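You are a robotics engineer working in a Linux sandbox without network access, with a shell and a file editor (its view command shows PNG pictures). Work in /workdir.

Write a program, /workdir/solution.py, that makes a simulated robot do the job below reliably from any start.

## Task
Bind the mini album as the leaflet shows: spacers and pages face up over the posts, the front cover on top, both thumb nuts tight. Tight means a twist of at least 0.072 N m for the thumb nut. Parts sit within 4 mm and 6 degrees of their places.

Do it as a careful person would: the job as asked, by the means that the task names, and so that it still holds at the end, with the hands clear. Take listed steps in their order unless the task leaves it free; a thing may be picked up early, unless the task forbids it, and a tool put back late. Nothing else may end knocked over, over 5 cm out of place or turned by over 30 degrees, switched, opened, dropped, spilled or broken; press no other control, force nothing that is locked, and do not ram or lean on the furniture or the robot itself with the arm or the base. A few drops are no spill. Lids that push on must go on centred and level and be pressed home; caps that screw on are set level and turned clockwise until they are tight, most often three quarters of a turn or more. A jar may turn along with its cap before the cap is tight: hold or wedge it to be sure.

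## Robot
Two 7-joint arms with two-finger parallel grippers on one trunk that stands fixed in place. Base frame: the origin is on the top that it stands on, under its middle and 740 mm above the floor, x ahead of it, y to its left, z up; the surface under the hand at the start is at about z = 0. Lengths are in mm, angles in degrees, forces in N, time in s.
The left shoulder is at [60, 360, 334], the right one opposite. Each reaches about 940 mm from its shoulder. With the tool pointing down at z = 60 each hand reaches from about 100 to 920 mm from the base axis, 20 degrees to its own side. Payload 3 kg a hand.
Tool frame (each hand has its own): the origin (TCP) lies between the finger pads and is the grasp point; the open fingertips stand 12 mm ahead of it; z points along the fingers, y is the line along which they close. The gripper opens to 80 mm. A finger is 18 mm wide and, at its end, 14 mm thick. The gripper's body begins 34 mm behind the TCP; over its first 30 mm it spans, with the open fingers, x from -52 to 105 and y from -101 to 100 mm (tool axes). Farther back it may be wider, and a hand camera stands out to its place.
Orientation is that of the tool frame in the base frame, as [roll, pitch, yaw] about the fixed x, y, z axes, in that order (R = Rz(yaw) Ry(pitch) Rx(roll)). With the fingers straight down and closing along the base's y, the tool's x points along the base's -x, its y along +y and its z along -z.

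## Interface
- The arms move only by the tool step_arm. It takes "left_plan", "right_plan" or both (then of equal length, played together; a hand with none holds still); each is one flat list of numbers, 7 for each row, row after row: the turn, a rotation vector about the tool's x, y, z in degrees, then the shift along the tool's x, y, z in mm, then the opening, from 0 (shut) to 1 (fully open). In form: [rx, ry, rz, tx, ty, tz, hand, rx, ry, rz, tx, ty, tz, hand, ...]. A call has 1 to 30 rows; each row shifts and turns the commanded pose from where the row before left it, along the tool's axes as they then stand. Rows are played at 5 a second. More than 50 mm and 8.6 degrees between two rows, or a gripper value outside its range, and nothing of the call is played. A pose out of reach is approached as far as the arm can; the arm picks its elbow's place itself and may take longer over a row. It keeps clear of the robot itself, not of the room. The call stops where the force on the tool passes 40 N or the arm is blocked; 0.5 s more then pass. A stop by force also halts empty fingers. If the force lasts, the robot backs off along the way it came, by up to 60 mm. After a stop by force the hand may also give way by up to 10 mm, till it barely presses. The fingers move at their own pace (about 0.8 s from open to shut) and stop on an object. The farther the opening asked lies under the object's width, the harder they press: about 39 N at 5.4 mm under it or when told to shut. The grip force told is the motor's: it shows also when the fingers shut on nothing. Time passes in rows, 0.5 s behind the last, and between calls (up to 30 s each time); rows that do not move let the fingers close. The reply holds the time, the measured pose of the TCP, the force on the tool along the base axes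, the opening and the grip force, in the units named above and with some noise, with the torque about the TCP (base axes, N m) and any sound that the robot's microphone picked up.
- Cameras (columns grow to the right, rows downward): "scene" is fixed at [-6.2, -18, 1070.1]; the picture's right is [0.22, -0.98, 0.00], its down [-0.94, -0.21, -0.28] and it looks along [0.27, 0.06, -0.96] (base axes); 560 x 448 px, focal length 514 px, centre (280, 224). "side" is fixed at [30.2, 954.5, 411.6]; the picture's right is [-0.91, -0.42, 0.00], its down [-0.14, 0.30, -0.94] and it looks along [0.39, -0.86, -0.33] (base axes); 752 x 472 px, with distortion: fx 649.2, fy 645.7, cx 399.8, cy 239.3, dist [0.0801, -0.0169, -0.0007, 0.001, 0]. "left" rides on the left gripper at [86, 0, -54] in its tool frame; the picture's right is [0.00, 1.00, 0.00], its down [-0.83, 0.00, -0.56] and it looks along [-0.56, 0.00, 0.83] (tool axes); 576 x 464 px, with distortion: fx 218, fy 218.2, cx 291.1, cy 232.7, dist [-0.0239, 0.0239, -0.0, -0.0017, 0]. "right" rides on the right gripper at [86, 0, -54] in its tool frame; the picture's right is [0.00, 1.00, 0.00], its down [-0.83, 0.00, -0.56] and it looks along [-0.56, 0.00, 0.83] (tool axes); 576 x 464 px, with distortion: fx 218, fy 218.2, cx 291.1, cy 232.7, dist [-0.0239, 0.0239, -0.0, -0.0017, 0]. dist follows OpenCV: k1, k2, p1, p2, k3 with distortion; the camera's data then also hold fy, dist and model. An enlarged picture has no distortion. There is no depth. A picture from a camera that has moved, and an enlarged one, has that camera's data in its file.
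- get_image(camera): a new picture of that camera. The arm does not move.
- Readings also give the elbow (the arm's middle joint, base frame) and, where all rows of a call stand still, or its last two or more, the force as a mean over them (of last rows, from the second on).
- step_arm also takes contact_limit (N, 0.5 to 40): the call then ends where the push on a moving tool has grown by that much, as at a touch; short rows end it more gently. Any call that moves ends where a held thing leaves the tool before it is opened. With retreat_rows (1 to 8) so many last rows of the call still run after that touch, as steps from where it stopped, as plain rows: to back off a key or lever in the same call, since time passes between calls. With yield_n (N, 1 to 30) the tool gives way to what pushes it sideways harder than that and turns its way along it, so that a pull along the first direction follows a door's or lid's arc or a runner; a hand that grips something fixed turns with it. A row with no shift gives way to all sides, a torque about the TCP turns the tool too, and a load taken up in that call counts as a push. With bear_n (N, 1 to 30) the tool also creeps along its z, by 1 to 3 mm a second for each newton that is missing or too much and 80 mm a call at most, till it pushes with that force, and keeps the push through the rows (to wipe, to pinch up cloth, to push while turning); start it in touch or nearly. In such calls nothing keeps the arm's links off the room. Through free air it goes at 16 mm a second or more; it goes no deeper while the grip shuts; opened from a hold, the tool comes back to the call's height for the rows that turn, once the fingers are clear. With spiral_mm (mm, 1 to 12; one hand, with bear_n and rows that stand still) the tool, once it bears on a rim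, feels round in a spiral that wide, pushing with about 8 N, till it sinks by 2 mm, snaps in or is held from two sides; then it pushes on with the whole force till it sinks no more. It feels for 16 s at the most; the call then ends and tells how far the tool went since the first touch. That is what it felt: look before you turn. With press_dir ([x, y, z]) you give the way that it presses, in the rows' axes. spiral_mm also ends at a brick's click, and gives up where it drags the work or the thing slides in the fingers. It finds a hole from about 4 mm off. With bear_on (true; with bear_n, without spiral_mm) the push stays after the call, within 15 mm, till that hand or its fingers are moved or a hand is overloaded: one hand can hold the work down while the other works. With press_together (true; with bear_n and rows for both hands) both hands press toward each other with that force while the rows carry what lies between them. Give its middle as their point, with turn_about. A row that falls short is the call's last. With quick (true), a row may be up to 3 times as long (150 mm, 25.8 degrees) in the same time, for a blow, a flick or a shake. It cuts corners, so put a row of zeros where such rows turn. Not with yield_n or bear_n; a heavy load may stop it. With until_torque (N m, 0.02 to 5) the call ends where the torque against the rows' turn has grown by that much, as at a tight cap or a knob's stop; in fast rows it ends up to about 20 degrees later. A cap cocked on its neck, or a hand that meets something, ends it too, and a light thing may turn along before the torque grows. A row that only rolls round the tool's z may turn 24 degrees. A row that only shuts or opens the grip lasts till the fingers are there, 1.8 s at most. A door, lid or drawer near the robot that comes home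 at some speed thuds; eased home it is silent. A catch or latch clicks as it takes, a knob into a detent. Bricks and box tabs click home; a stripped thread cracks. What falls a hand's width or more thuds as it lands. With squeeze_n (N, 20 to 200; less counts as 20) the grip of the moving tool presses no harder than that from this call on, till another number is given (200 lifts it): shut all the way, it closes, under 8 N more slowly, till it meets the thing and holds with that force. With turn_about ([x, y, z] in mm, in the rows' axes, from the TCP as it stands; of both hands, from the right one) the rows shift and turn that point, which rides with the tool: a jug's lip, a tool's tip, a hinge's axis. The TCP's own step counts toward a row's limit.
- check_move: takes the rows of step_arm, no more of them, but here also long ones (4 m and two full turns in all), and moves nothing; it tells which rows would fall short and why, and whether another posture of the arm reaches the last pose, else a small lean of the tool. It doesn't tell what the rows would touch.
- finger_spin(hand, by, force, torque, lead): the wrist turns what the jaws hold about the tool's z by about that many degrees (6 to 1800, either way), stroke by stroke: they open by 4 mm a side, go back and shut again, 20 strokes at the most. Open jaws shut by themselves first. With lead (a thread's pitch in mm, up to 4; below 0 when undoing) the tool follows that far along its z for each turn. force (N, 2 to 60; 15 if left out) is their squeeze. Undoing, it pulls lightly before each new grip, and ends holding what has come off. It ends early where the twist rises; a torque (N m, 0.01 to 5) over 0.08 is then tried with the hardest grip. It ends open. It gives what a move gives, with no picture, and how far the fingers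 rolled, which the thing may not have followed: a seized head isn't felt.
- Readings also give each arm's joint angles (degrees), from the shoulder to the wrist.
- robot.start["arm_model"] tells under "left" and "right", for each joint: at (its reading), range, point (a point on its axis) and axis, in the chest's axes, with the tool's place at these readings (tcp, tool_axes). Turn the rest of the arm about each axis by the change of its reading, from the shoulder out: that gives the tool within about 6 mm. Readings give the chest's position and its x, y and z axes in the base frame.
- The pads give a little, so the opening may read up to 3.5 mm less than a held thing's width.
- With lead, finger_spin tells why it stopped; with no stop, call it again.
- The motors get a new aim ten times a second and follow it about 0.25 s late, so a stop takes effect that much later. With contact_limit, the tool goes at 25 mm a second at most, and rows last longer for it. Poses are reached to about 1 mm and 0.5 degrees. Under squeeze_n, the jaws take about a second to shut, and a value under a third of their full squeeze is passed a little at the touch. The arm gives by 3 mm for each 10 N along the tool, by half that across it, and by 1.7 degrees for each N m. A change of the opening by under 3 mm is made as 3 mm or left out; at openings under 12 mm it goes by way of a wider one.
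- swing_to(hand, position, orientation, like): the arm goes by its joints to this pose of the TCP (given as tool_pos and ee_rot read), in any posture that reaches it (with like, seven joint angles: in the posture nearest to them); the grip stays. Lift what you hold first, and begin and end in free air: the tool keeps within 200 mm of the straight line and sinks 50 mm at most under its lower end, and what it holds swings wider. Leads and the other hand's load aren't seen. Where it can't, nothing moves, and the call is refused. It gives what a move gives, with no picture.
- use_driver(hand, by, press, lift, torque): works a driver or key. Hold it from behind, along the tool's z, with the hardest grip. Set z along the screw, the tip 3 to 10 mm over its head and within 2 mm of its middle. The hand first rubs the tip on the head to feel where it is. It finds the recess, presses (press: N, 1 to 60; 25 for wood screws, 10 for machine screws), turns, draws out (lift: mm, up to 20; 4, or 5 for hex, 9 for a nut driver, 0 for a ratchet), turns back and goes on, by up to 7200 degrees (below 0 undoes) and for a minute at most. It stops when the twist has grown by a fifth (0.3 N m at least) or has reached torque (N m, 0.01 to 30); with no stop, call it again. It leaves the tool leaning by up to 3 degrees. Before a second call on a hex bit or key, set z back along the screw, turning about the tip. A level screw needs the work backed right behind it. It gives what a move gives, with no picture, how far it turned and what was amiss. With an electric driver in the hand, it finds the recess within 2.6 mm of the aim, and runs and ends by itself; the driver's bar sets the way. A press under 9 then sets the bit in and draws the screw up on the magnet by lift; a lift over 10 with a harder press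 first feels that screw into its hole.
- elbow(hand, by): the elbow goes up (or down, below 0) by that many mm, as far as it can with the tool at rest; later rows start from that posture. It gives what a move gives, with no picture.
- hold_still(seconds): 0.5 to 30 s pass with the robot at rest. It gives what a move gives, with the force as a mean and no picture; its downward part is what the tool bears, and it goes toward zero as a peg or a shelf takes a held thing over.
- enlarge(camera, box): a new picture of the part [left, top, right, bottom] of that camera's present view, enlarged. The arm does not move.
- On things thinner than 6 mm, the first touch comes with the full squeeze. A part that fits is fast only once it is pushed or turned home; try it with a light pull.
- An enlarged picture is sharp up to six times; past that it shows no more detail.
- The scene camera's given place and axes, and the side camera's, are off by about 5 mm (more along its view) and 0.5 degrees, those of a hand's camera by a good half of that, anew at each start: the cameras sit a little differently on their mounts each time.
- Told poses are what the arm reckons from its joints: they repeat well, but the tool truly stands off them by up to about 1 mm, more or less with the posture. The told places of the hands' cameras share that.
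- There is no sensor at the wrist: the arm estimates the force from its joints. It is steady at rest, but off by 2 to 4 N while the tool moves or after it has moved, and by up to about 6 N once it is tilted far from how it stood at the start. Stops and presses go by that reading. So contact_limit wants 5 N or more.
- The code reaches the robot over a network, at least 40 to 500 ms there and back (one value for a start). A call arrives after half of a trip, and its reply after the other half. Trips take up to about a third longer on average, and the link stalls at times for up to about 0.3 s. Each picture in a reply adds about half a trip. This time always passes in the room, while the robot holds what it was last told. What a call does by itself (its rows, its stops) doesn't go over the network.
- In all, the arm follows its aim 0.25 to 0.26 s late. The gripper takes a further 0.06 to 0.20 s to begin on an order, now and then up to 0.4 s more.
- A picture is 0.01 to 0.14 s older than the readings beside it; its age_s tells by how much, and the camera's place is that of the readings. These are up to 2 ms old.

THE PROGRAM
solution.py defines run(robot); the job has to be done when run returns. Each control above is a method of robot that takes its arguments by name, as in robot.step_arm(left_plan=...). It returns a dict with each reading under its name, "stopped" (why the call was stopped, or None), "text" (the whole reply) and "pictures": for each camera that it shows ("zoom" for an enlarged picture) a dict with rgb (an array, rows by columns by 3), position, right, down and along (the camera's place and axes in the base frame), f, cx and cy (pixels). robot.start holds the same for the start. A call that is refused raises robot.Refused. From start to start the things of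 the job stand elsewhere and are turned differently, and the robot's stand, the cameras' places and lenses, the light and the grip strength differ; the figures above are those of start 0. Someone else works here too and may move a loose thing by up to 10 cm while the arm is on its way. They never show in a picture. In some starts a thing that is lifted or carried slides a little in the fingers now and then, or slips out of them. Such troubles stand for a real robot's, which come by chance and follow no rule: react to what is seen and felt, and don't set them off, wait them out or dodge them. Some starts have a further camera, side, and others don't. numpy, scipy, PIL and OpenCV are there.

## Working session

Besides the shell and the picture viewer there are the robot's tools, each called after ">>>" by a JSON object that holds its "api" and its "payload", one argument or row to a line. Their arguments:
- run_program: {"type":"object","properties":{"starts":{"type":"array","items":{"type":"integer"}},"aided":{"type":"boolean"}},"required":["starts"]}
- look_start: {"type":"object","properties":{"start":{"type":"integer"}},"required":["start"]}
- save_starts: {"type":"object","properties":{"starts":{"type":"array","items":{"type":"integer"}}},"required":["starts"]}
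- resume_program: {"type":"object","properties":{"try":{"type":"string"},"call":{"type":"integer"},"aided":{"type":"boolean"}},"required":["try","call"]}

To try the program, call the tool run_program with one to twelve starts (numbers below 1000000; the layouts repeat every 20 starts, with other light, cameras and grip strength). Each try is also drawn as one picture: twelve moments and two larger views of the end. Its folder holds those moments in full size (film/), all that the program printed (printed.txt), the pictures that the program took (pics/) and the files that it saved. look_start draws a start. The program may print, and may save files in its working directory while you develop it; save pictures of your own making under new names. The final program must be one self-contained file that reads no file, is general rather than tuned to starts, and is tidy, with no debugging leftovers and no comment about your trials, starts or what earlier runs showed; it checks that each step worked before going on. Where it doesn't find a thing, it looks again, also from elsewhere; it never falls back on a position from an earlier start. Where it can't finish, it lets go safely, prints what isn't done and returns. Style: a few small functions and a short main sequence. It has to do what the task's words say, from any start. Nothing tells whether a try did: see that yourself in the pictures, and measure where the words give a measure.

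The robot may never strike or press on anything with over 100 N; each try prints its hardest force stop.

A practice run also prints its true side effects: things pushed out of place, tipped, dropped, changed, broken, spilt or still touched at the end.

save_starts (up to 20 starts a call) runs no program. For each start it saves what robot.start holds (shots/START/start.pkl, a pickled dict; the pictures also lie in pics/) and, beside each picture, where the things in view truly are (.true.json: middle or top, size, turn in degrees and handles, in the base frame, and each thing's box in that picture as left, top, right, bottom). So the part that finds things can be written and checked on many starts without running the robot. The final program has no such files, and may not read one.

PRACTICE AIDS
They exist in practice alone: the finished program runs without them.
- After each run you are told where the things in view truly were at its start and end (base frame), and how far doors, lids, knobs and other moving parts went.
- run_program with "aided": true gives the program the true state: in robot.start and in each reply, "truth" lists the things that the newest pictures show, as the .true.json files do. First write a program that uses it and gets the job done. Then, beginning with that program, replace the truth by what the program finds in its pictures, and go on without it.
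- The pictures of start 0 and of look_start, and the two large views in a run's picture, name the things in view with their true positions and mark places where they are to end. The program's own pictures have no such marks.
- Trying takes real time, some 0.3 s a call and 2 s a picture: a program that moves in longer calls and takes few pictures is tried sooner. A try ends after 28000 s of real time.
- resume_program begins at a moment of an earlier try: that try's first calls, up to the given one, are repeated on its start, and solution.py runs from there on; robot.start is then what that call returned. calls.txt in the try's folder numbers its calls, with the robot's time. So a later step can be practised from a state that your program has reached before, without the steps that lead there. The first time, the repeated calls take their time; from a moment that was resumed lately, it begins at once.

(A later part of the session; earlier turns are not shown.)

```bash
cd /workdir && cat job.py
```

```text
# ---------------------------------------------------------------- the job

LAYERS = ("spacer", "pink", "spacer", "yellow", "spacer", "green", "spacer", "blue", "spacer", "front")
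POSTS = (HOLE_Y, -HOLE_Y)
RAILS, BOARD = 14.0, 6.0  # heights of what the parts lie on
SHOULDER, NUT_START = 29.3, 33.0  # where a post's thread ends on its shaft, and where a nut first rests on it
PITCH, TWIST = 0.8, 0.105  # the thread's pitch, and the torque to tighten to
CLEAR = 75.0  # a height at which a hand passes over everything
ATTEMPTS = 7
SMALL = dict(spacer=(9, HALF_WIDTH), nut=(8, 8), post=(4, 4))
LOOKOUTS = [(x, y) for x in (250, 420) for y in range(-350, 551, 180)]
LEANS = ((0, 0), (0, 18), (0, -18), (18, 0), (-18, 0))

# Where a part is taken, in its own frame; its width there, the play of the open fingers and how deep their tips go.
Grip = namedtuple("Grip", "hand x y heading pitch width play depth")


def half_of(kind):
    return SMALL.get(kind, (HALF_LENGTH, HALF_WIDTH))


def holes_of(kind):
    return np.array([0 if kind in SMALL else SPINE, 0, 0])


def rest_height(kind):
    return dict(back=0, nut=BOARD).get(kind, RAILS) + THICKNESS[kind]


def doubts_for(kind):
    """A nut is too small for one picture to tell its height and tilt."""
    return dict(leans=(), rise=0.2) if kind == "nut" else {}


def by_leaflet(place, margin=0):
    return place[0, 3] > 470 - margin and -215 < place[1, 3] < 425


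def grips_for(kind, part, height):
    """Ways to take a part that goes onto a stack of some height, best first."""
    def facing_base(headings):
        return sorted(headings, key=lambda h: abs(wrap(yaw_of(part) + h - 180)))

    depth = THICKNESS[kind] + np.clip(25 - height, 2.2, 5)
    if kind == "nut":
        return [Grip("right", 0, 0, h, pitch, 15, 18, 11) for pitch in (35, 0) for h in facing_base(range(90, 271, 45))]
    if kind == "spacer":
        pitches = (35, 42, 0) if abs(part[2, 3] - rest_height(kind)) < 2.5 else (0, 20, 35)
        return [Grip("right", 0, y, h, pitch, 18, 18, depth) for h in facing_base((90, -90)) for pitch in pitches for y in (0, 12, -12)]
    hands = ("left", "right") if np.hypot(part[0, 3] - 60, part[1, 3] - 360) > 235 else ("left",)
    leaning = ((-30, 0, 35), (30, 180, 35), (-46, 0, 39), (46, 180, 39))
    return ([Grip(hand, x, 0, 180, 0, 58, 18, depth) for hand in hands for x in (-15, -29, 10, 30)]
            + [Grip("left", ORNAMENT_X, 0, facing_base((90, -90))[0], pitch, 2 * ORNAMENT_R, 8, 3) for pitch in (35, 42) if kind == "blue"]
            + [Grip("left", x, 0, h, pitch, 58, 18, depth) for x, h, pitch in leaning])


class Job:
    def __init__(self, robot):
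        self.link = Link(robot)
        self.left, self.right = Hand(self.link, "left"), Hand(self.link, "right")
        self.hand = self.left  # the hand at work
        self.places = {}  # where the loose parts were last seen, the next one first
        self.kind, self.rests = None, []  # the part in work, and where it could be laid down
        self.vacant = []  # rails on which pages have lain
        self.missed = Counter()  # grips that did not take
        self.stack, self.nuts = ["back"], 0
        self.snug = set()  # posts whose nuts have come to a stop
        self.album = None  # the pose of the back cover's underside
        self.middle = None  # the free spot between the boards
        self.bench = None  # where the album is to lie for the work in hand

    @property
    def height(self):
        return sum(THICKNESS[kind] for kind in self.stack)

    def seat(self, kind, underside=None):
        """The pose of the next part on the posts, at rest or with its underside at some height."""
        y, rest = (POSTS[self.nuts], NUT_START) if kind == "nut" else (0, self.height)
        return self.album @ level(SPINE - holes_of(kind)[0], y, (underside or rest) + THICKNESS[kind], 0)

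    # ------------------------------------------------------------ hands

    def park(self, hand):
        goal = tool([420, 500, 400], 200) if hand is self.left else tool([350, -470, 300], 180)
        if not near(goal, hand.aim, 5):
            hand.travel(goal, 120)
            hand.straighten()

    def use(self, name):
        self.hand, other = (self.left, self.right) if name == "left" else (self.right, self.left)
        self.park(other)
        return self.hand

    def let_go(self):
        """Frees the hand at work, laying down what it carries."""
        hand = self.hand
        if hand.grips and hand.held is not None:
            self.lay_down()
        elif hand.grips:
            hand.release()
        hand.held = None
        hand.move(raised(hand.aim, max(0, 90 - hand.aim[2, 3])), 20)

    def persist(self, step, *arguments):
        """Does a step, and repeats it for as long as it goes wrong."""
        trouble = None
        for _ in range(ATTEMPTS):
            try:
                if trouble:
                    print(f"Trying again: {trouble}.")
                    note('!!!!!', trouble)  #dev
                    self.let_go()
                    if isinstance(trouble, AlbumLost):
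                        self.find_album()
                return step(*arguments)
            except Trouble as caught:
                trouble = caught
        raise trouble

    # ------------------------------------------------------------ looking

    def overview(self, name, y):
        hand, middle = self.use(name), level(330, y, 0, 0)
        hand.travel(tool([420, y, 230], 180, 34), 150, width=80)
        return hand.look(middle, (190, 290)), middle

    def hover(self, place, distance):
        """Brings a hand over a place to look at it; far out it stands upright, clear of the leaflet."""
        hand = self.use("left" if place[1, 3] > 200 else "right")
        pitch = np.clip((400 - place[0, 3]) / 3, 0, 40)
        hand.travel(tool(place[:3, 3], 180, pitch) @ frame([0, 0, -distance]), 100, width=80)
        return hand

    def survey(self):
        """Looks down on both boards and notes where the parts lie."""
        for hand in (self.left, self.right):
            hand.move(frame([min(0, 420 - hand.aim[0, 3]), 0, max(0, 280 - hand.aim[2, 3])]) @ hand.aim, width=80)
        found = {}
        for name, y, kinds in (("left", 310, ("pink", "green", "blue", "back")),
                               ("right", -170, ("spacer", "nut", "yellow", "front", "back"))):
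            view, middle = self.overview(name, y)
            for kind in kinds:
                seen = spot(view, kind, raised(middle, rest_height(kind)), 300, cell=1.5, count=dict(spacer=5, nut=2).get(kind, 1))
                note('survey', kind, *[x for f in seen for x in f])  #dev
                found[kind] = max(found.get(kind, seen), seen, key=lambda s: s[0][0])
        self.places = {kind: sorted((T for score, T in seen if score > 0.6), key=lambda T: -T[1, 3]) for kind, seen in found.items()}
        for kind in found:
            self.places[kind] = self.places[kind] or [self.search(kind, self.hand.aim)]
        back = self.places.pop("back")[0]
        self.album = level(*back[:2, 3], 0, yaw_of(back))
        self.bench = self.middle = level(335, (self.places["pink"][0][1, 3] + self.places["yellow"][0][1, 3]) / 2 + 10, 0, -90)

    def search(self, kind, start, span=WHOLE):
        """Finds a part that has gone astray: first round a place, then ever farther away."""
        known = self.places.get(kind, []) + [self.album @ level(SPINE, y, 0, 0) for y in POSTS if kind == "nut" and self.album is not None]
        first = np.clip(start[:2, 3], (220, -380), (420, 520))
        for x, y in [first] + sorted(LOOKOUTS, key=lambda at: np.hypot(*(at - first))):
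            place = level(x, y, rest_height(kind), 0)
            for score, guess in spot(self.hover(place, 150).look(place, (160, 160)), kind, place, 140, count=6, span=span):
                note('  candidate', score, guess)  #dev
                if score > (0.7 if kind == "nut" else 0.55) and not by_leaflet(guess) and all(apart(guess, other) > 3 for other in known):
                    part = self.examine(kind, guess, span)
                    if part is not None and all(apart(part, other) > 6 for other in known):
                        return part
        raise Trouble(f"the {kind} part is nowhere to be seen")

    def examine(self, kind, guess, span):
        """A close look at what may be a part; a nut is placed by a second look from the side."""
        view = self.hover(guess, 85).look(guess, half_of(kind), 45)
        part = locate(view, kind, guess, 30, lifts=(0, -12, 12, 24), span=span, leans=() if kind == "nut" else LEANS)
        if part is None or kind != "nut":
            return part
        self.hand.move(level(0, 45 * self.hand.side, 0, 0) @ self.hand.aim)
        second = self.hand.look(part, half_of(kind), 25)
        again = locate(second, kind, part, 20, leans=())
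        return None if again is None else frame(crossing(view.eye, part[:3, 3], second.eye, again[:3, 3]))

    def top_page(self):
        """The uppermost page of the album, the height of its face and the stretch of it that lies open."""
        count = max(i for i, kind in enumerate(self.stack) if kind != "spacer") + 1
        return self.stack[count - 1], sum(THICKNESS[k] for k in self.stack[:count]), -39 if count < len(self.stack) else -99

    def find_album(self):
        kind, _, open_from = self.top_page()
        page = self.search(kind, self.album, (open_from, 99))
        self.album = level(*page[:2, 3], 0, yaw_of(page))

    def see_album(self):
        """Measures the album near where it was: by its top page, then by its posts."""
        kind, top, open_from = self.top_page()
        view = self.hand.look(raised(self.album, top), half_of(kind), 18)
        page = locate(view, kind, raised(self.album, top), 20, span=(open_from, 20), leans=(), rise=1)
        if page is None or abs(page[2, 3] - top) > 4:
            raise AlbumLost("the album is not where it was")
        self.album = level(*page[:2, 3], np.clip(page[2, 3] - top, -1.5, 1.5), yaw_of(page))
        self.see_posts(view, self.album)
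        return view

    def see_posts(self, view, album, rise=0.01):
        """Looks for the bare posts of an album with this pose; where they are, the album's pose follows them."""
        spine = album @ level(SPINE, 0, 0, 0)
        posts, agree = find_posts(view, spine, POSTS[self.nuts:], self.height + 3, rise) if self.nuts < 2 else (spine, 0)
        note('  posts', agree, np.linalg.inv(spine) @ posts, 'album', posts @ level(-SPINE, 0, 0, 0))  #dev
        found = agree > 0.7 + 0.08 * apart(posts, spine)
        if found:
            self.album = posts @ level(-SPINE, 0, 0, 0)
        return found

    def calibrate(self, name):
        """Finds how a hand's camera truly sits, from three views of the back cover."""
        hand, sightings, back = self.use(name), [], raised(self.album, 3)
        for turn, pitch in ((0, 30), (60, 0), (120, 0)):
            hand.travel(tool([*back[:2, 3], 80], 180 - hand.side * turn, pitch), 80)
            view = hand.look(back, half_of("back"), 15)
            back = locate(view, "back", level(*back[:2, 3], 3, yaw_of(back)), 25, lifts=(0, -7, 7))
            if back is not None:
                sightings.append((view, back))
                hand.fix, misfit = camera_fix(sightings, 3)
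            if back is None or misfit > 1.2:
                hand.fix = np.eye(4)
                raise AlbumLost("the back cover is not where it was")
            back = view.told @ hand.fix @ np.linalg.inv(view.pose) @ back
        note('fix', hand.name, hand.fix[:3, 3], misfit, back)  #dev
        self.album = level(*back[:2, 3], 0, yaw_of(back))

    def see_held(self, kind):
        """Measures where the carried part is in the fingers; returns the picture."""
        hand = self.hand
        view = hand.look(hand.pose @ hand.held, half_of(kind), 10, between_fingers=True)
        for droop in (0, 8, -8, 16, -16) if hand.grips else ():
            part = locate(view, kind, hand.pose @ nudge([0, 0, 0, 0, droop, 0]) @ hand.held, 10, 12, span=(-99, 20), **doubts_for(kind))
            if part is not None:
                note('  in hand change', np.linalg.inv(hand.pose @ hand.held) @ part)  #dev
                hand.held = np.linalg.inv(hand.pose) @ part
                return view
        raise Trouble(f"the {kind} part is not seen in the fingers")

    def is_seated(self, kind):
        """Whether the part in work is seen to lie on its posts, which may have been dragged along a little."""
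        view = self.see_album() if kind == "nut" else self.hand.look(self.seat(kind), half_of(kind), 22)
        seat = self.seat(kind)
        part = locate(view, kind, seat, 20, 12, **doubts_for(kind))
        if part is None:
            return False
        note('  seated', np.linalg.inv(seat) @ part)  #dev
        if kind == "nut":
            return apart(part, seat) < 5
        holes = apply(part, holes_of(kind))
        threaded = self.see_posts(view, level(*holes[:2], self.album[2, 3], yaw_of(part)) @ level(-SPINE, 0, 0, 0))
        return (threaded or apart(part, seat) < 6) and abs(holes[2] - seat[2, 3]) < (4 if kind in SMALL else 2.5)

    # ------------------------------------------------------------ handling

    def slide_album(self):
        """Takes the album by its posts and slides it to where it is to lie, turning it between the boards."""
        def hold(album, heading):
            return album @ tool([SPINE, 0, max(16, self.height + 1.5) + TIP], heading)

        goal = self.bench
        if apart(self.album, goal) < 15 and abs(wrap(yaw_of(self.album) - yaw_of(goal))) < 12:
            return
        hand = self.use("right")
        heading = min((0, 180), key=lambda h: max(abs(hand.wrist_at(hold(T, h)) + 45) for T in (self.album, goal)))
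        hand.travel(raised(hold(self.album, heading), 50), 80, width=70)
        self.see_album()
        hand.lower(hold(self.album, heading))
        hand.grip(0)
        if not 41 < hand["width"] < 57:
            raise AlbumLost("the posts are not between the fingers")
        for yaw in (yaw_of(self.album), yaw_of(goal)):
            hand.move(hold(level(*self.middle[:3, 3], yaw), heading), 15)
        hand.move(hold(goal, heading), 15)
        self.album = goal
        hand.release()
        hand.move(raised(hand.aim, 45), 20)

    def grasp(self, part, grip):
        """The tool's pose for a grip, its fingertips above whatever lies under the part, and whether anything does."""
        over = part @ level(grip.x, grip.y, 0, grip.heading)
        swept = apply(over, [(x, side * y, 0) for x in (-9, -3, 3, 9) for side in (-1, 1)
                             for y in grip.width / 2 + np.linspace(0, grip.play / 2 + 14, 6)])
        things = [(k, T) for k, poses in self.places.items() for T in poses] + [("back", raised(self.album, self.height))]
        things += [("nut" if y in POSTS[:self.nuts] else "post", self.album @ level(SPINE, y, POST_TOP + 4, 0)) for y in POSTS]
        tops = [T[2, 3] for k, T in things if (abs(apply(np.linalg.inv(T), swept)[:, :2]) < half_of(k)).all(1).any()]
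        room = max(2.5, over[2, 3] - max(tops, default=-9))
        pitch = np.radians(grip.pitch)
        return over @ tool([0, 0, TIP * np.cos(pitch) + 9 * np.sin(pitch) - min(grip.depth, room)], 0, grip.pitch), room < grip.depth

    def choose(self, kind, part):
        def drawbacks(grip):
            pose, hindered = self.grasp(part, grip)
            return self.missed[grip], getattr(self, grip.hand).cramped(pose), hindered

        grips = [g for g in grips_for(kind, part, self.height) if not (g.pitch and by_leaflet(part, 50))]
        for grip in sorted(grips, key=drawbacks):
            if self.use(grip.hand).reaches(self.grasp(part, grip)[0], CLEAR):
                return grip
        raise Trouble(f"no hand reaches the {kind} part")

    def pick(self, kind):
        """Lifts the next part of a kind; from then on it no longer has a known place. Returns the grip."""
        part = self.places[kind].pop(0)
        grip = self.choose(kind, part)
        note('  grip', grip)  #dev
        hand = self.hand
        hand.travel(raised(self.grasp(part, grip)[0], 45), CLEAR, width=grip.width + grip.play)
        part = locate(hand.look(part, half_of(kind), 18), kind, part, 20, **doubts_for(kind))
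        if part is None:
            raise Trouble(f"the {kind} part is not where it was")
        hand.lower(self.grasp(part, grip)[0])
        hand.grip(0)
        if abs(hand["width"] - grip.width + 1) > 2.5:
            self.missed[grip] += 1
            raise Trouble(f"the fingers missed the {kind} part")
        held = np.linalg.inv(hand.pose) @ part
        hand.held = frame([0, -apply(held, [grip.x, grip.y, 0])[1], 0]) @ held
        hand.move(raised(hand.aim, 40), 15)
        return grip

    def lay_down(self):
        hand = self.hand
        rest = next((T for T in self.rests if hand.reaches(T @ np.linalg.inv(hand.held), CLEAR)), self.rests[0])
        goal = rest @ np.linalg.inv(hand.held)
        hand.travel(raised(goal, 25), CLEAR)
        hand.lower(goal)
        hand.release()
        self.places[self.kind].insert(0, rest)
        hand.move(raised(hand.aim, 45), 20)

    def gauge_nut(self):
        """Stands the carried nut on the cover for a moment, which tells how deep it sits in the fingers."""
        hand, stand = self.hand, self.album @ level(SPINE + 25, POSTS[self.nuts] / 2, self.height + NUT_HEIGHT, 0)
        goal = frame(stand[:3, 3] - (hand.aim @ hand.held)[:3, 3]) @ hand.aim
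        hand.move(raised(goal, 12), 20)
        if hand.touch(raised(goal, -8)):
            raise Trouble("the nut is not felt in the fingers")
        nut = hand.pose @ hand.held
        note('  gauge', stand[2, 3] - nut[2, 3])  #dev
        hand.held = np.linalg.inv(hand.pose) @ raised(nut, stand[2, 3] - nut[2, 3])
        hand.move(raised(hand.aim, 18), 20)

    def line_up(self, kind):
        """Brings the carried part just over the tips of its posts."""
        hand = self.hand

        def over(underside):
            return self.seat(kind, underside) @ np.linalg.inv(hand.held)

        if kind in SMALL:
            turn = wrap(180 - heading_of(over(None)))
            hand.held = hand.held @ level(0, 0, 0, -turn if kind == "nut" else 180 * round(turn / 180))
        above = over(max(POST_TOP + 20, self.height + (30 if kind == "nut" else 55)))
        hand.travel(frame(-(55 if kind in SMALL else 69) * level(0, 0, 0, heading_of(above))[:3, 0]) @ above, 65)
        self.see_album()
        if kind == "nut":
            self.gauge_nut()
        hand.move(over(POST_TOP + 15), 20)
        view = self.see_held(kind)
        if kind not in SMALL:
            self.see_posts(view, self.album, 2)
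        hand.approach(over(POST_TOP + 1.5), apply(hand.held, holes_of(kind)))

    def underside(self, kind, pose):
        """The height over the table of the carried part's underside at its holes, for a pose of the tool."""
        return apply(pose @ self.hand.held, holes_of(kind))[2] - THICKNESS[kind] - self.album[2, 3]

    def thread(self, kind):
        """Lowers the carried layer over the posts as far as the fingers allow."""
        hand = self.hand
        tips = -apply(np.linalg.inv(hand.held), [[-9, 0, TIP], [9, 0, TIP]])[:, 2].min() - THICKNESS[kind]
        end = self.height + max(0.5, tips + (1.2 if kind == "spacer" else -1.8))
        free = hand.touch(raised(hand.aim, end - self.underside(kind, hand.pose)))
        lowest = self.underside(kind, hand.pose)
        for _ in range(3):
            note('  underside', lowest, end, free)  #dev
            if lowest < SHOULDER - (1.3 if free else 3.5):
                break
            lowest, free = self.underside(kind, hand.feel_in()), True
        if lowest > POST_TOP - 3:
            raise Trouble(f"the {kind} part does not go onto the posts")
        if self.underside(kind, hand.pose) < end - 0.5:
            hand.move(raised(hand.aim, end - self.underside(kind, hand.pose)))

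    def set_nut(self):
        """Lowers the carried nut till it rests on its post's thread."""
        hand = self.hand
        hand.touch(raised(hand.aim, self.height - 4 - self.underside("nut", hand.pose)))
        lowest = self.underside("nut", hand.pose)
        for _ in range(2):
            note('  underside', lowest, 'nut')  #dev
            if lowest > (NUT_START + POST_TOP) / 2:
                lowest = self.underside("nut", hand.feel_in())
        if not NUT_START - 2.5 < lowest < POST_TOP - 1.2:
            raise Trouble("the nut does not go onto its post")

    def bring(self, kind, count):
        """One attempt to get a part onto the posts; `count` parts of its kind lay loose before the first."""
        if len(self.places[kind]) < max(count, 1):
            lost_at = self.hand.aim
            self.hover(self.seat(kind), 80)
            if self.is_seated(kind):
                return
            self.places[kind].insert(0, self.search(kind, lost_at))
            self.rests = self.rests or self.places[kind][:1]
        self.slide_album()
        if self.pick(kind).pitch and kind not in SMALL:
            self.see_held(kind)
            self.lay_down()
            self.pick(kind)
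        self.line_up(kind)
        if kind == "nut":
            self.set_nut()
        else:
            self.thread(kind)
        self.hand.release()
        self.hand.move(raised(self.hand.aim, 55), 20)
        if not self.is_seated(kind):
            raise Trouble(f"the {kind} part is not seated")

    def add(self, kind):
        keep(self, kind)  #dev
        self.kind, home = kind, self.places[kind][:1]
        self.rests, self.missed = home if kind in SMALL else self.vacant + home, Counter()
        self.persist(self.bring, kind, len(self.places[kind]))
        if kind == "nut":
            self.nuts += 1
        else:
            self.stack.append(kind)
            self.vacant = self.vacant if kind == "spacer" else self.vacant + home

    def find_wedge(self):
        """Chooses a place for the album along the right board's side, where it cannot turn clockwise."""
        side = find_board(self.overview("right", -100)[0], level(335, -50, BOARD, 0))
        if side is None:
            raise Trouble("the side of the board is not seen")
        self.bench = side @ level(0, HALF_WIDTH + 5, -BOARD, 0)

    def gap_under_nut(self, view, post):
        """How high a nut stands over the cover, from where the line of sight to it passes its post."""
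        seat = self.album @ level(SPINE, post, self.height + NUT_HEIGHT, 0)
        nut = locate(view, "nut", raised(seat, 2), 10, **doubts_for("nut"))
        if nut is None:
            raise AlbumLost("the nut is not seen on its post")
        return crossing(*apply(seat, [[0, 0, 0], [0, 0, 1]]), view.eye, nut[:3, 3])[2] - seat[2, 3]

    def tighten(self, post):
        """Screws a nut down till it is seen to sit on the cover and a further try hardly turns it."""
        def hold():
            return self.album @ tool([SPINE, post, self.height + TIP + 5.5], 195 if post in self.snug else 330)

        for _ in range(8):
            self.slide_album()
            hand = self.use("right")
            hand.travel(raised(hold(), 40), 85, width=30)
            gap = self.gap_under_nut(self.see_album(), post)
            note('  gap', gap)  #dev
            hand.lower(hold())
            rolled, tight = hand.spin(TWIST, PITCH)
            hand.move(raised(hand.aim, 40), 20)
            if tight and post in self.snug and rolled < 60 and gap < 2:
                return
            self.snug = self.snug | {post} if tight else self.snug - {post}
        raise Trouble("the nut does not get tight")
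```

```bash
cd /workdir && cat vis.py
```

```text
from collections import Counter, namedtuple

import cv2
import numpy as np
from scipy.ndimage import gaussian_filter1d
from scipy.optimize import least_squares
from scipy.spatial.transform import Rotation

# ---------------------------------------------------------------- geometry

def frame(position, turn=np.eye(3)):
    T = np.eye(4)
    T[:3, :3], T[:3, 3] = turn, position
    return T


def level(x, y, z, yaw):
    return frame([x, y, z], Rotation.from_euler("z", yaw, degrees=True).as_matrix())


def nudge(v):
    """A shift v[:3] (mm) with a turn v[3:] (rotation vector, degrees)."""
    return frame(v[:3], Rotation.from_rotvec(v[3:], degrees=True).as_matrix())


def apply(T, points):
    return np.asarray(points, float) @ T[:3, :3].T + T[:3, 3]


def raised(T, by):
    return level(0, 0, by, 0) @ T


def yaw_of(T):
    return np.degrees(np.arctan2(T[1, 0], T[0, 0]))


def tilt_of(T):
    return np.degrees(np.arccos(np.clip(T[2, 2], -1, 1)))


def wrap(angle):
    return (angle + 180) % 360 - 180


def apart(A, B):
    return float(np.hypot(*(A[:2, 3] - B[:2, 3])))


def crossing(a, b, c, d):
    """The point of the line through a and b that is nearest to the line through c and d."""
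    return a + (b - a) * np.linalg.lstsq(np.column_stack([b - a, c - d]), c - a, rcond=None)[0][0]


# ---------------------------------------------------------------- the parts
# A part's frame lies in the middle of its upper face, x pointing from the holes to the free end.

HALF_LENGTH, HALF_WIDTH, SPINE, HOLE_Y, HOLE_R = 58.0, 29.0, -49.0, 20.0, 3.3
ORNAMENT_X, ORNAMENT_R, NUT_R, NUT_HEIGHT = 33.0, 16.0, 7.1, 12.0
POST_TOP, POST_TIP = 37.0, ((34.5, 2.5), (37.0, 1.5))  # the tip as (height, radius)
WHOLE = (-99, 99)
THICKNESS = dict(back=3, front=3, spacer=3, pink=2, yellow=2, green=2, blue=2, nut=NUT_HEIGHT)

# log(R/G), log(B/G), log brightness, each with its tolerance
COLOURS = dict(
    white=((0.03, -0.04, 5.35), (0.2, 0.22, 0.55)), black=((0.0, 0.05, 3.7), (0.25, 0.3, 0.55)),
    pink=((0.42, 0.14, 5.1), (0.18, 0.22, 0.6)), yellow=((0.18, -1.2, 4.85), (0.2, 0.4, 0.6)),
    green=((-0.55, -0.42, 4.4), (0.25, 0.27, 0.7)), blue=((-0.42, 0.65, 4.3), (0.27, 0.35, 0.7)),
    red=((1.3, 0.28, 4.2), (0.45, 0.3, 0.7)), tan=((0.22, -0.45, 4.95), (0.15, 0.25, 0.6)),
    brass=((0.26, -1.15, 4.3), (0.22, 0.42, 0.7)), glare=((0.04, -0.45, 5.48), (0.12, 0.35, 0.2)))


def box(x0, x1, y0, y1):
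    return lambda x, y: (x >= x0) & (x <= x1) & (y >= y0) & (y <= y1)


def ring(cx, cy, r0, r1):
    return lambda x, y: abs(np.hypot(x - cx, y - cy) - (r0 + r1) / 2) <= (r1 - r0) / 2


def page_patches(body, ornament):
    return [(body, box(-39, -35, -26, 26)), ("white", box(-31, 9, -20, 20)), (body, box(52, 56, -26, 26)),
            (body, box(-38, 56, 23.5, 27.5)), (body, box(-38, 56, -27.5, -23.5)), (ornament, ring(ORNAMENT_X, 0, -1, 8))]


# What each part looks like from above: (appearance, patch of its face).
PATCHES = dict(
    back=page_patches("black", "red"), pink=page_patches("pink", "red"), yellow=page_patches("yellow", "blue"),
    green=page_patches("green", "white"), blue=page_patches("blue", "yellow"),
    front=[("red", box(-45, -40, -27, 27)), ("red", box(-56, -45, -14, 14)), ("white", box(-13, 30, -9, 9)),
           ("edge", lambda x, y: (abs(x - 8) < 44) & (abs(abs(y) - 20) < 6)), ("edge", box(37, 54, -25, 25)),
           ("edge", box(-37, -30, -25, 25))],
    spacer=[("tan", box(-7, 7, -27, 27)), ("plain", box(-6, 6, -14, 14)), ("edge", box(-10, -8, -26, 26)),
            ("edge", box(8, 10, -26, 26)), ("edge", lambda x, y: (abs(x) < 7) & (abs(abs(y) - 29) < 1.1)),
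            ("edge", lambda x, y: ring(0, HOLE_Y, 2, 4)(x, abs(y)))],
    nut=[(name, ring(far * np.cos(a), far * np.sin(a), -1, size))
         for name, far, size in (("metal", 3.5, 3), ("other", 16, 5)) for a in np.arange(6) * np.pi / 3])

PRINT, RIM, FOOT = 0, 1, 2


def line_edge(a, b, kind, z=0.0, gap=1.5):
    """Rows of point, outward normal and kind along an edge that runs anticlockwise round its face."""
    a, b = np.array(a, float), np.array(b, float)
    length = np.linalg.norm(b - a)
    d = (b - a) / length
    return [[*(a + d * s), z, d[1], -d[0], 0, kind] for s in np.linspace(gap, length - gap, int(length / 2))]


def box_edges(x0, x1, y, kind, z=0.0):
    corners = [(x0, -y), (x1, -y), (x1, y), (x0, y)]
    return [e for i in range(4) for e in line_edge(corners[i - 1], corners[i], kind, z)]


def round_edge(cx, cy, r, kind, z=0.0, count=24, sign=1):
    return [[cx + r * np.cos(a), cy + r * np.sin(a), z, sign * np.cos(a), sign * np.sin(a), 0, kind]
            for a in np.arange(count) * 2 * np.pi / count]


def part_edges(kind):
    """The edges of a part: the rims of its walls that face away, the feet of those that are seen, and its print."""
    if kind == "nut":
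        return np.array(round_edge(0, 0, NUT_R, PRINT, -0.35, 60) + round_edge(0, 0, NUT_R + 0.2, FOOT, -NUT_HEIGHT, 30))
    half, spine = (9, 0) if kind == "spacer" else (HALF_LENGTH, SPINE)
    edges = []
    for wall, z in ((RIM, 0), (FOOT, -THICKNESS[kind])):
        edges += box_edges(-half, half, HALF_WIDTH, wall, z)
        for y in (-HOLE_Y, HOLE_Y) if kind != "back" else ():
            edges += round_edge(spine, y, HOLE_R, wall, z, sign=-1)
    if kind == "front":
        edges += box_edges(-37.1, 55.1, 26.15, PRINT, 0.1)
    elif kind != "spacer":
        edges += box_edges(-33.25, 11.12, 22.17, PRINT, 0.1)
    return np.array(edges)


EDGES = {kind: part_edges(kind) for kind in THICKNESS}


# ---------------------------------------------------------------- seeing

class View:
    """A picture with the pose of its camera; `fix` corrects that pose in the camera's own axes."""

    def __init__(self, picture, fix=np.eye(4)):
        self.picture = picture
        self.told = frame(picture["position"], np.column_stack([picture[k] for k in ("right", "down", "along")]))
        self.pose = self.told @ fix
        self.eye = self.pose[:3, 3]
        self.rgb = cv2.GaussianBlur(picture["rgb"].astype(np.float32) + 8, (0, 0), 0.9)

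    def project(self, points, pose=None):
        pose = self.pose if pose is None else pose
        p, c = (points - pose[:3, 3]) @ pose[:3, :3], self.picture
        x, y = np.moveaxis(p[..., :2] / np.maximum(p[..., 2:], 1), -1, 0)
        k1, k2, p1, p2, k3 = c.get("dist", [0] * 5)
        r = np.minimum(x * x + y * y, 4)
        g = 1 + r * (k1 + r * (k2 + r * k3))
        x, y = x * g + 2 * p1 * x * y + p2 * (r + 2 * x * x), y * g + p1 * (r + 2 * y * y) + 2 * p2 * x * y
        return np.stack([c["cx"] + c["f"] * x - 0.5, c["cy"] + c.get("fy", c["f"]) * y - 0.5], -1)

    def hide(self, corners):
        """Blanks out what a convex body covers."""
        cover = cv2.fillConvexPoly(np.zeros(self.rgb.shape[:2], np.uint8), cv2.convexHull(self.project(corners).astype(np.int32)), 1)
        self.rgb[cover > 0] = np.nan

    def sample(self, points):
        """The colours at a grid of points, NaN where the picture does not show them."""
        px = self.project(points).astype(np.float32)
        return cv2.remap(self.rgb, px[..., 0], px[..., 1], cv2.INTER_CUBIC, borderValue=(np.nan,) * 3)


def likeness(log, colour):
    mean, spread = COLOURS[colour]
    tone = np.stack([log[..., 0] - log[..., 1], log[..., 2] - log[..., 1], log.mean(-1)], -1)
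    return 1 / (1 + (((tone - mean) / spread) ** 2).sum(-1) ** 2 / 4)


def appearance(log, name):
    """How much each point of a picture (the logarithm of its colours) has some look, from 0 to 1."""
    if name in ("metal", "other"):
        share = np.maximum(likeness(log, "brass"), likeness(log, "glare"))
    elif name in ("edge", "plain"):
        share = np.clip(np.sqrt(sum((g ** 2).sum(-1) for g in np.gradient(log, axis=(0, 1)))) / 0.12 - 0.25, 0, 1)
    else:
        share = likeness(log, name)
    share = np.nan_to_num(share, nan=0.3).astype(np.float32)
    return 1 - share if name in ("other", "plain") else share


def spot(view, kind, around, radius, turns=180, cell=1.0, count=1, span=WHOLE):
    """The likeliest poses of a part in the plane of `around`, within a radius and so many degrees of it.
    `span` is the stretch of the part's length that is in view."""
    half = int((dict(nut=23, spacer=32).get(kind, 65)) / cell)
    n = int(radius / cell) + half
    x, y = np.meshgrid(*[np.arange(-n, n + 1) * cell] * 2)
    log = np.log(view.sample(apply(around, np.stack([x, y, 0 * x], -1))).clip(1))
    maps = {name: appearance(log, name) for name, _ in PATCHES[kind]}
    kx, ky = (g[n - half:n + half + 1, n - half:n + half + 1] for g in (x, y))
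    patches = [(name, patch) for name, patch in PATCHES[kind] if (patch(kx, ky) & (kx < span[1])).any()]
    turns = min(turns, dict(nut=0, spacer=90).get(kind, 180))
    best, best_turn = np.zeros_like(x), np.zeros_like(x)
    for turn in np.arange(-(turns // 4), turns // 4 + 1) * 4.0:
        c, s = np.cos(np.radians(turn)), np.sin(np.radians(turn))
        score = np.ones_like(x)
        for name, patch in patches:
            mask = (patch(c * kx + s * ky, c * ky - s * kx) & (c * kx + s * ky < span[1])).astype(np.float32)
            score *= cv2.filter2D(maps[name], -1, mask / mask.sum()).clip(1e-3)
        best_turn[score > best] = turn
        best = np.maximum(best, score)
    best = best ** (1 / len(patches)) * (np.hypot(x, y) <= radius)
    found = []
    for _ in range(count):
        i = np.unravel_index(best.argmax(), best.shape)
        found.append((float(best[i]), around @ level(x[i], y[i], 0, best_turn[i])))
        best[np.hypot(x - x[i], y - y[i]) < 0.6 * half * cell] = 0
    return found


def trace(view, pose, edges, reach):
    """Finds the visible model edges in the picture: their points, image normals (mm per pixel) and sightings."""
    points, normals = apply(pose, edges[:, :3]), edges[:, 3:6] @ pose[:3, :3].T
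    sight = view.eye - points
    facing = (sight * normals).sum(1) / np.linalg.norm(sight, axis=1)
    shown = np.choose(edges[:, 6].astype(int), [True, facing < 0.08, facing > 0.08])
    edges, points, normals = edges[shown], points[shown], normals[shown]
    steps = np.linspace(-reach, reach, 41)
    colours = view.sample(points[:, None] + steps[:, None] * normals[:, None])
    slope = np.linalg.norm(np.gradient(colours, steps, axis=1), axis=-1) / colours.mean((1, 2))[:, None]
    slope = gaussian_filter1d(np.nan_to_num(slope), 1.5, axis=1)
    peaks = (slope[:, 1:-1] >= slope[:, :-2]) & (slope[:, 1:-1] >= slope[:, 2:])
    i = (peaks * (slope * np.exp(-0.5 * (steps / reach) ** 2))[:, 1:-1]).argmax(1) + 1
    a, b, c = (slope[np.arange(len(i)), i + k] for k in (-1, 0, 1))
    offset = steps[i] + np.clip((c - a) / (2 * np.maximum(2 * b - a - c, 1e-6)), -1, 1) * reach / 20
    at = view.project(points)
    along = view.project(points + np.cross(pose[:3, 2], normals)) - at
    across = along[:, ::-1] * [1, -1]
    across /= ((view.project(points + normals) - at) * across).sum(1, keepdims=True)
    strength = np.clip(b / 0.25, 0, 1) * (b >= a) * (b >= c)
    inside = np.isfinite(colours).all((1, 2))
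    return edges[inside, :3], across[inside], view.project(points + offset[:, None] * normals)[inside], strength[inside]


def fit(view, pose, edges, freedom, reaches):
    """Refines a pose on the picture's edges; `freedom` is its doubt along and about its axes.
    Returns the pose and the share of the edges that agree with it."""
    v, agree = np.zeros(6), 0.0
    for reach in reaches:
        points, across, seen, strength = trace(view, pose @ nudge(v), edges, reach)
        if len(points) < 0.25 * len(edges):
            return pose, 0.0

        def misses(u):
            return ((view.project(apply(pose @ nudge(u), points)) - seen) * across).sum(1)

        slopes = np.column_stack([(misses(v + 0.01 * e) - misses(v)) / 0.01 for e in np.eye(6)])
        prior = np.diag((0.3 * reach ** 2 / np.array(freedom)) ** 2)
        for scale in reach * np.array([0.8, 0.4, 0.25, 0.2]):
            miss = misses(v)
            weighted = slopes.T * strength / (1 + (miss / scale) ** 2) ** 2
            v = v - np.linalg.solve(weighted @ slopes + prior, weighted @ miss + prior @ v)
        agree = float(np.mean((abs(misses(v)) < 0.35 * max(1, reach)) * (strength > 0.4)))
    return pose @ nudge(v), agree


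def camera_fix(sightings, height):
    """The correction of a hand camera's pose that makes its views of one level part agree, and the misfit (mm)."""
    corners = [[x, y, 0] for x in (-HALF_LENGTH, HALF_LENGTH) for y in (-HALF_WIDTH, HALF_WIDTH)]
    first = sightings[0][1]

    def misses(v):
        points = apply(level(v[6], v[7], height + v[9], v[8]), corners)
        out = [(view.project(points, view.told @ nudge(v[:6])) - view.project(apply(pose, corners))).ravel()
               * np.linalg.norm(pose[:3, 3] - view.eye) / view.picture["f"] for view, pose in sightings]
        return np.concatenate(out + [v[:3] * 0.05, v[3:6] * 0.5, [v[9] * 0.3]])

    result = least_squares(misses, np.r_[np.zeros(6), first[:2, 3], yaw_of(first), 0])
    return nudge(result.x[:6]), float(np.abs(result.fun[:-7]).max())


def post_edges(view, spine, posts, bare_from):
    """The flat tips and the outlines of posts as this view has them; `spine` lies on the table between the posts."""
    eye, edges = apply(np.linalg.inv(spine), view.eye), []
    for y in posts:
        edges += round_edge(0, y, POST_TIP[1][1], PRINT, POST_TOP, 20)
        sight = eye - [0, y, POST_TOP]
        for a in np.arctan2(-sight[1], -sight[0]) + np.linspace(-0.5, 0.5, 13) * np.pi:
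            n = np.array([np.cos(a), np.sin(a), 0])
            (z, r), (tip_z, tip_r) = POST_TIP
            if r - tip_r > (z - tip_z) * (n @ sight) / sight[2]:
                shaft = np.linspace(max(bare_from + 2, 27), z - 1, 4) if abs(n @ sight) < 1e-6 else []
                edges += [[*([0, y, h] + r * n), *n, PRINT] for h in (z, *shaft)]
    return np.array(edges)


def find_posts(view, spine, posts, bare_from, rise):
    """Refines `spine` on the posts themselves; returns it and the share of their edges that agree."""
    edges = post_edges(view, spine, posts, bare_from)
    shifts = np.array([(x, y, 0) for x in np.arange(-8, 9) / 4 for y in np.arange(-8, 9) / 4])
    sides = [np.log(view.sample(apply(spine, edges[:, :3] + shifts[:, None] + d * edges[:, 3:6])).clip(1)) for d in (-0.25, 0.25)]
    contrast = np.nan_to_num(np.sqrt(np.linalg.norm(sides[0] - sides[1], axis=-1)))
    best = shifts[contrast.mean(1).argmax()]
    return fit(view, spine @ frame(best), edges, [1, 1, rise, 0.01, 0.01, 2], (0.8, 0.6, 0.5))


def find_board(view, around):
    """The side of a grey board that runs about along x and has the wooden table at its +y, or None."""
    x, y = np.meshgrid(np.arange(-70, 71, 4.0), np.arange(-110, 111.0))
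    best = (0.08, None)
    for turn in range(-30, 31):
        log = np.log(view.sample(apply(around @ level(0, 0, 0, turn), np.stack([x, y, 0 * x], -1))).clip(1))
        step = 6 * gaussian_filter1d(np.nan_to_num(log[..., 0] - log[..., 2], nan=0.2), 2.5, axis=0, order=1)
        step = np.quantile(step, 0.2, axis=1)
        best = max(best, (step.max(), around @ level(0, 0, 0, turn) @ level(0, y[step.argmax(), 0], 0, 0)), key=lambda b: b[0])
    note('   board', *best)  #dev
    return best[1]


def locate(view, kind, around, radius, turns=16, lifts=(0,), span=WHOLE, leans=((0, 0),), rise=10):
    """The pose of a part near `around` (or so many mm above it), or None. It is taken to be as level as `around`
    unless one of the `leans` fits the picture better; `rise` is the doubt about its height."""
    edges, best = EDGES[kind][(EDGES[kind][:, 0] > span[0]) & (EDGES[kind][:, 0] < span[1])], (0.0, None)
    turn, shifts, reaches, likely = 10, (0, -4, 4), (4, 3, 2.5, 2, 1.5, 1, 1), 0.45
    if kind == "nut":
        turn, shifts, reaches, likely = 0.01, (0,), (3, 2.5, 2, 2), 0.7
    starts = [(level(x, 0, 0, 0), 0.01) for x in shifts] + [(nudge([0, 0, 0, *lean, 0]), 8) for lean in leans]
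    for lift in (None, *lifts):
        score, guess = (1, around) if lift is None else spot(view, kind, raised(around, lift), radius, turns, span=span)[0]
        for start, tilt in starts if score > likely else ():
            pose, agree = fit(view, guess @ start, edges, [10, 10, rise, tilt, tilt, turn], reaches)
            if agree - 0.005 * tilt > best[0] and spot(view, kind, pose, 2, 0, span=span)[0][0] > likely:
                best = agree - 0.005 * tilt, pose
        if best[0] > 0.8:
            break
    note('   locate', kind, lift, 'colour', spot(view, kind, best[1], 2, 0, span=span)[0][0] if best[0] else -score, 'agree', *best)  #dev
    return best[1] if best[0] > 0.55 else None
```

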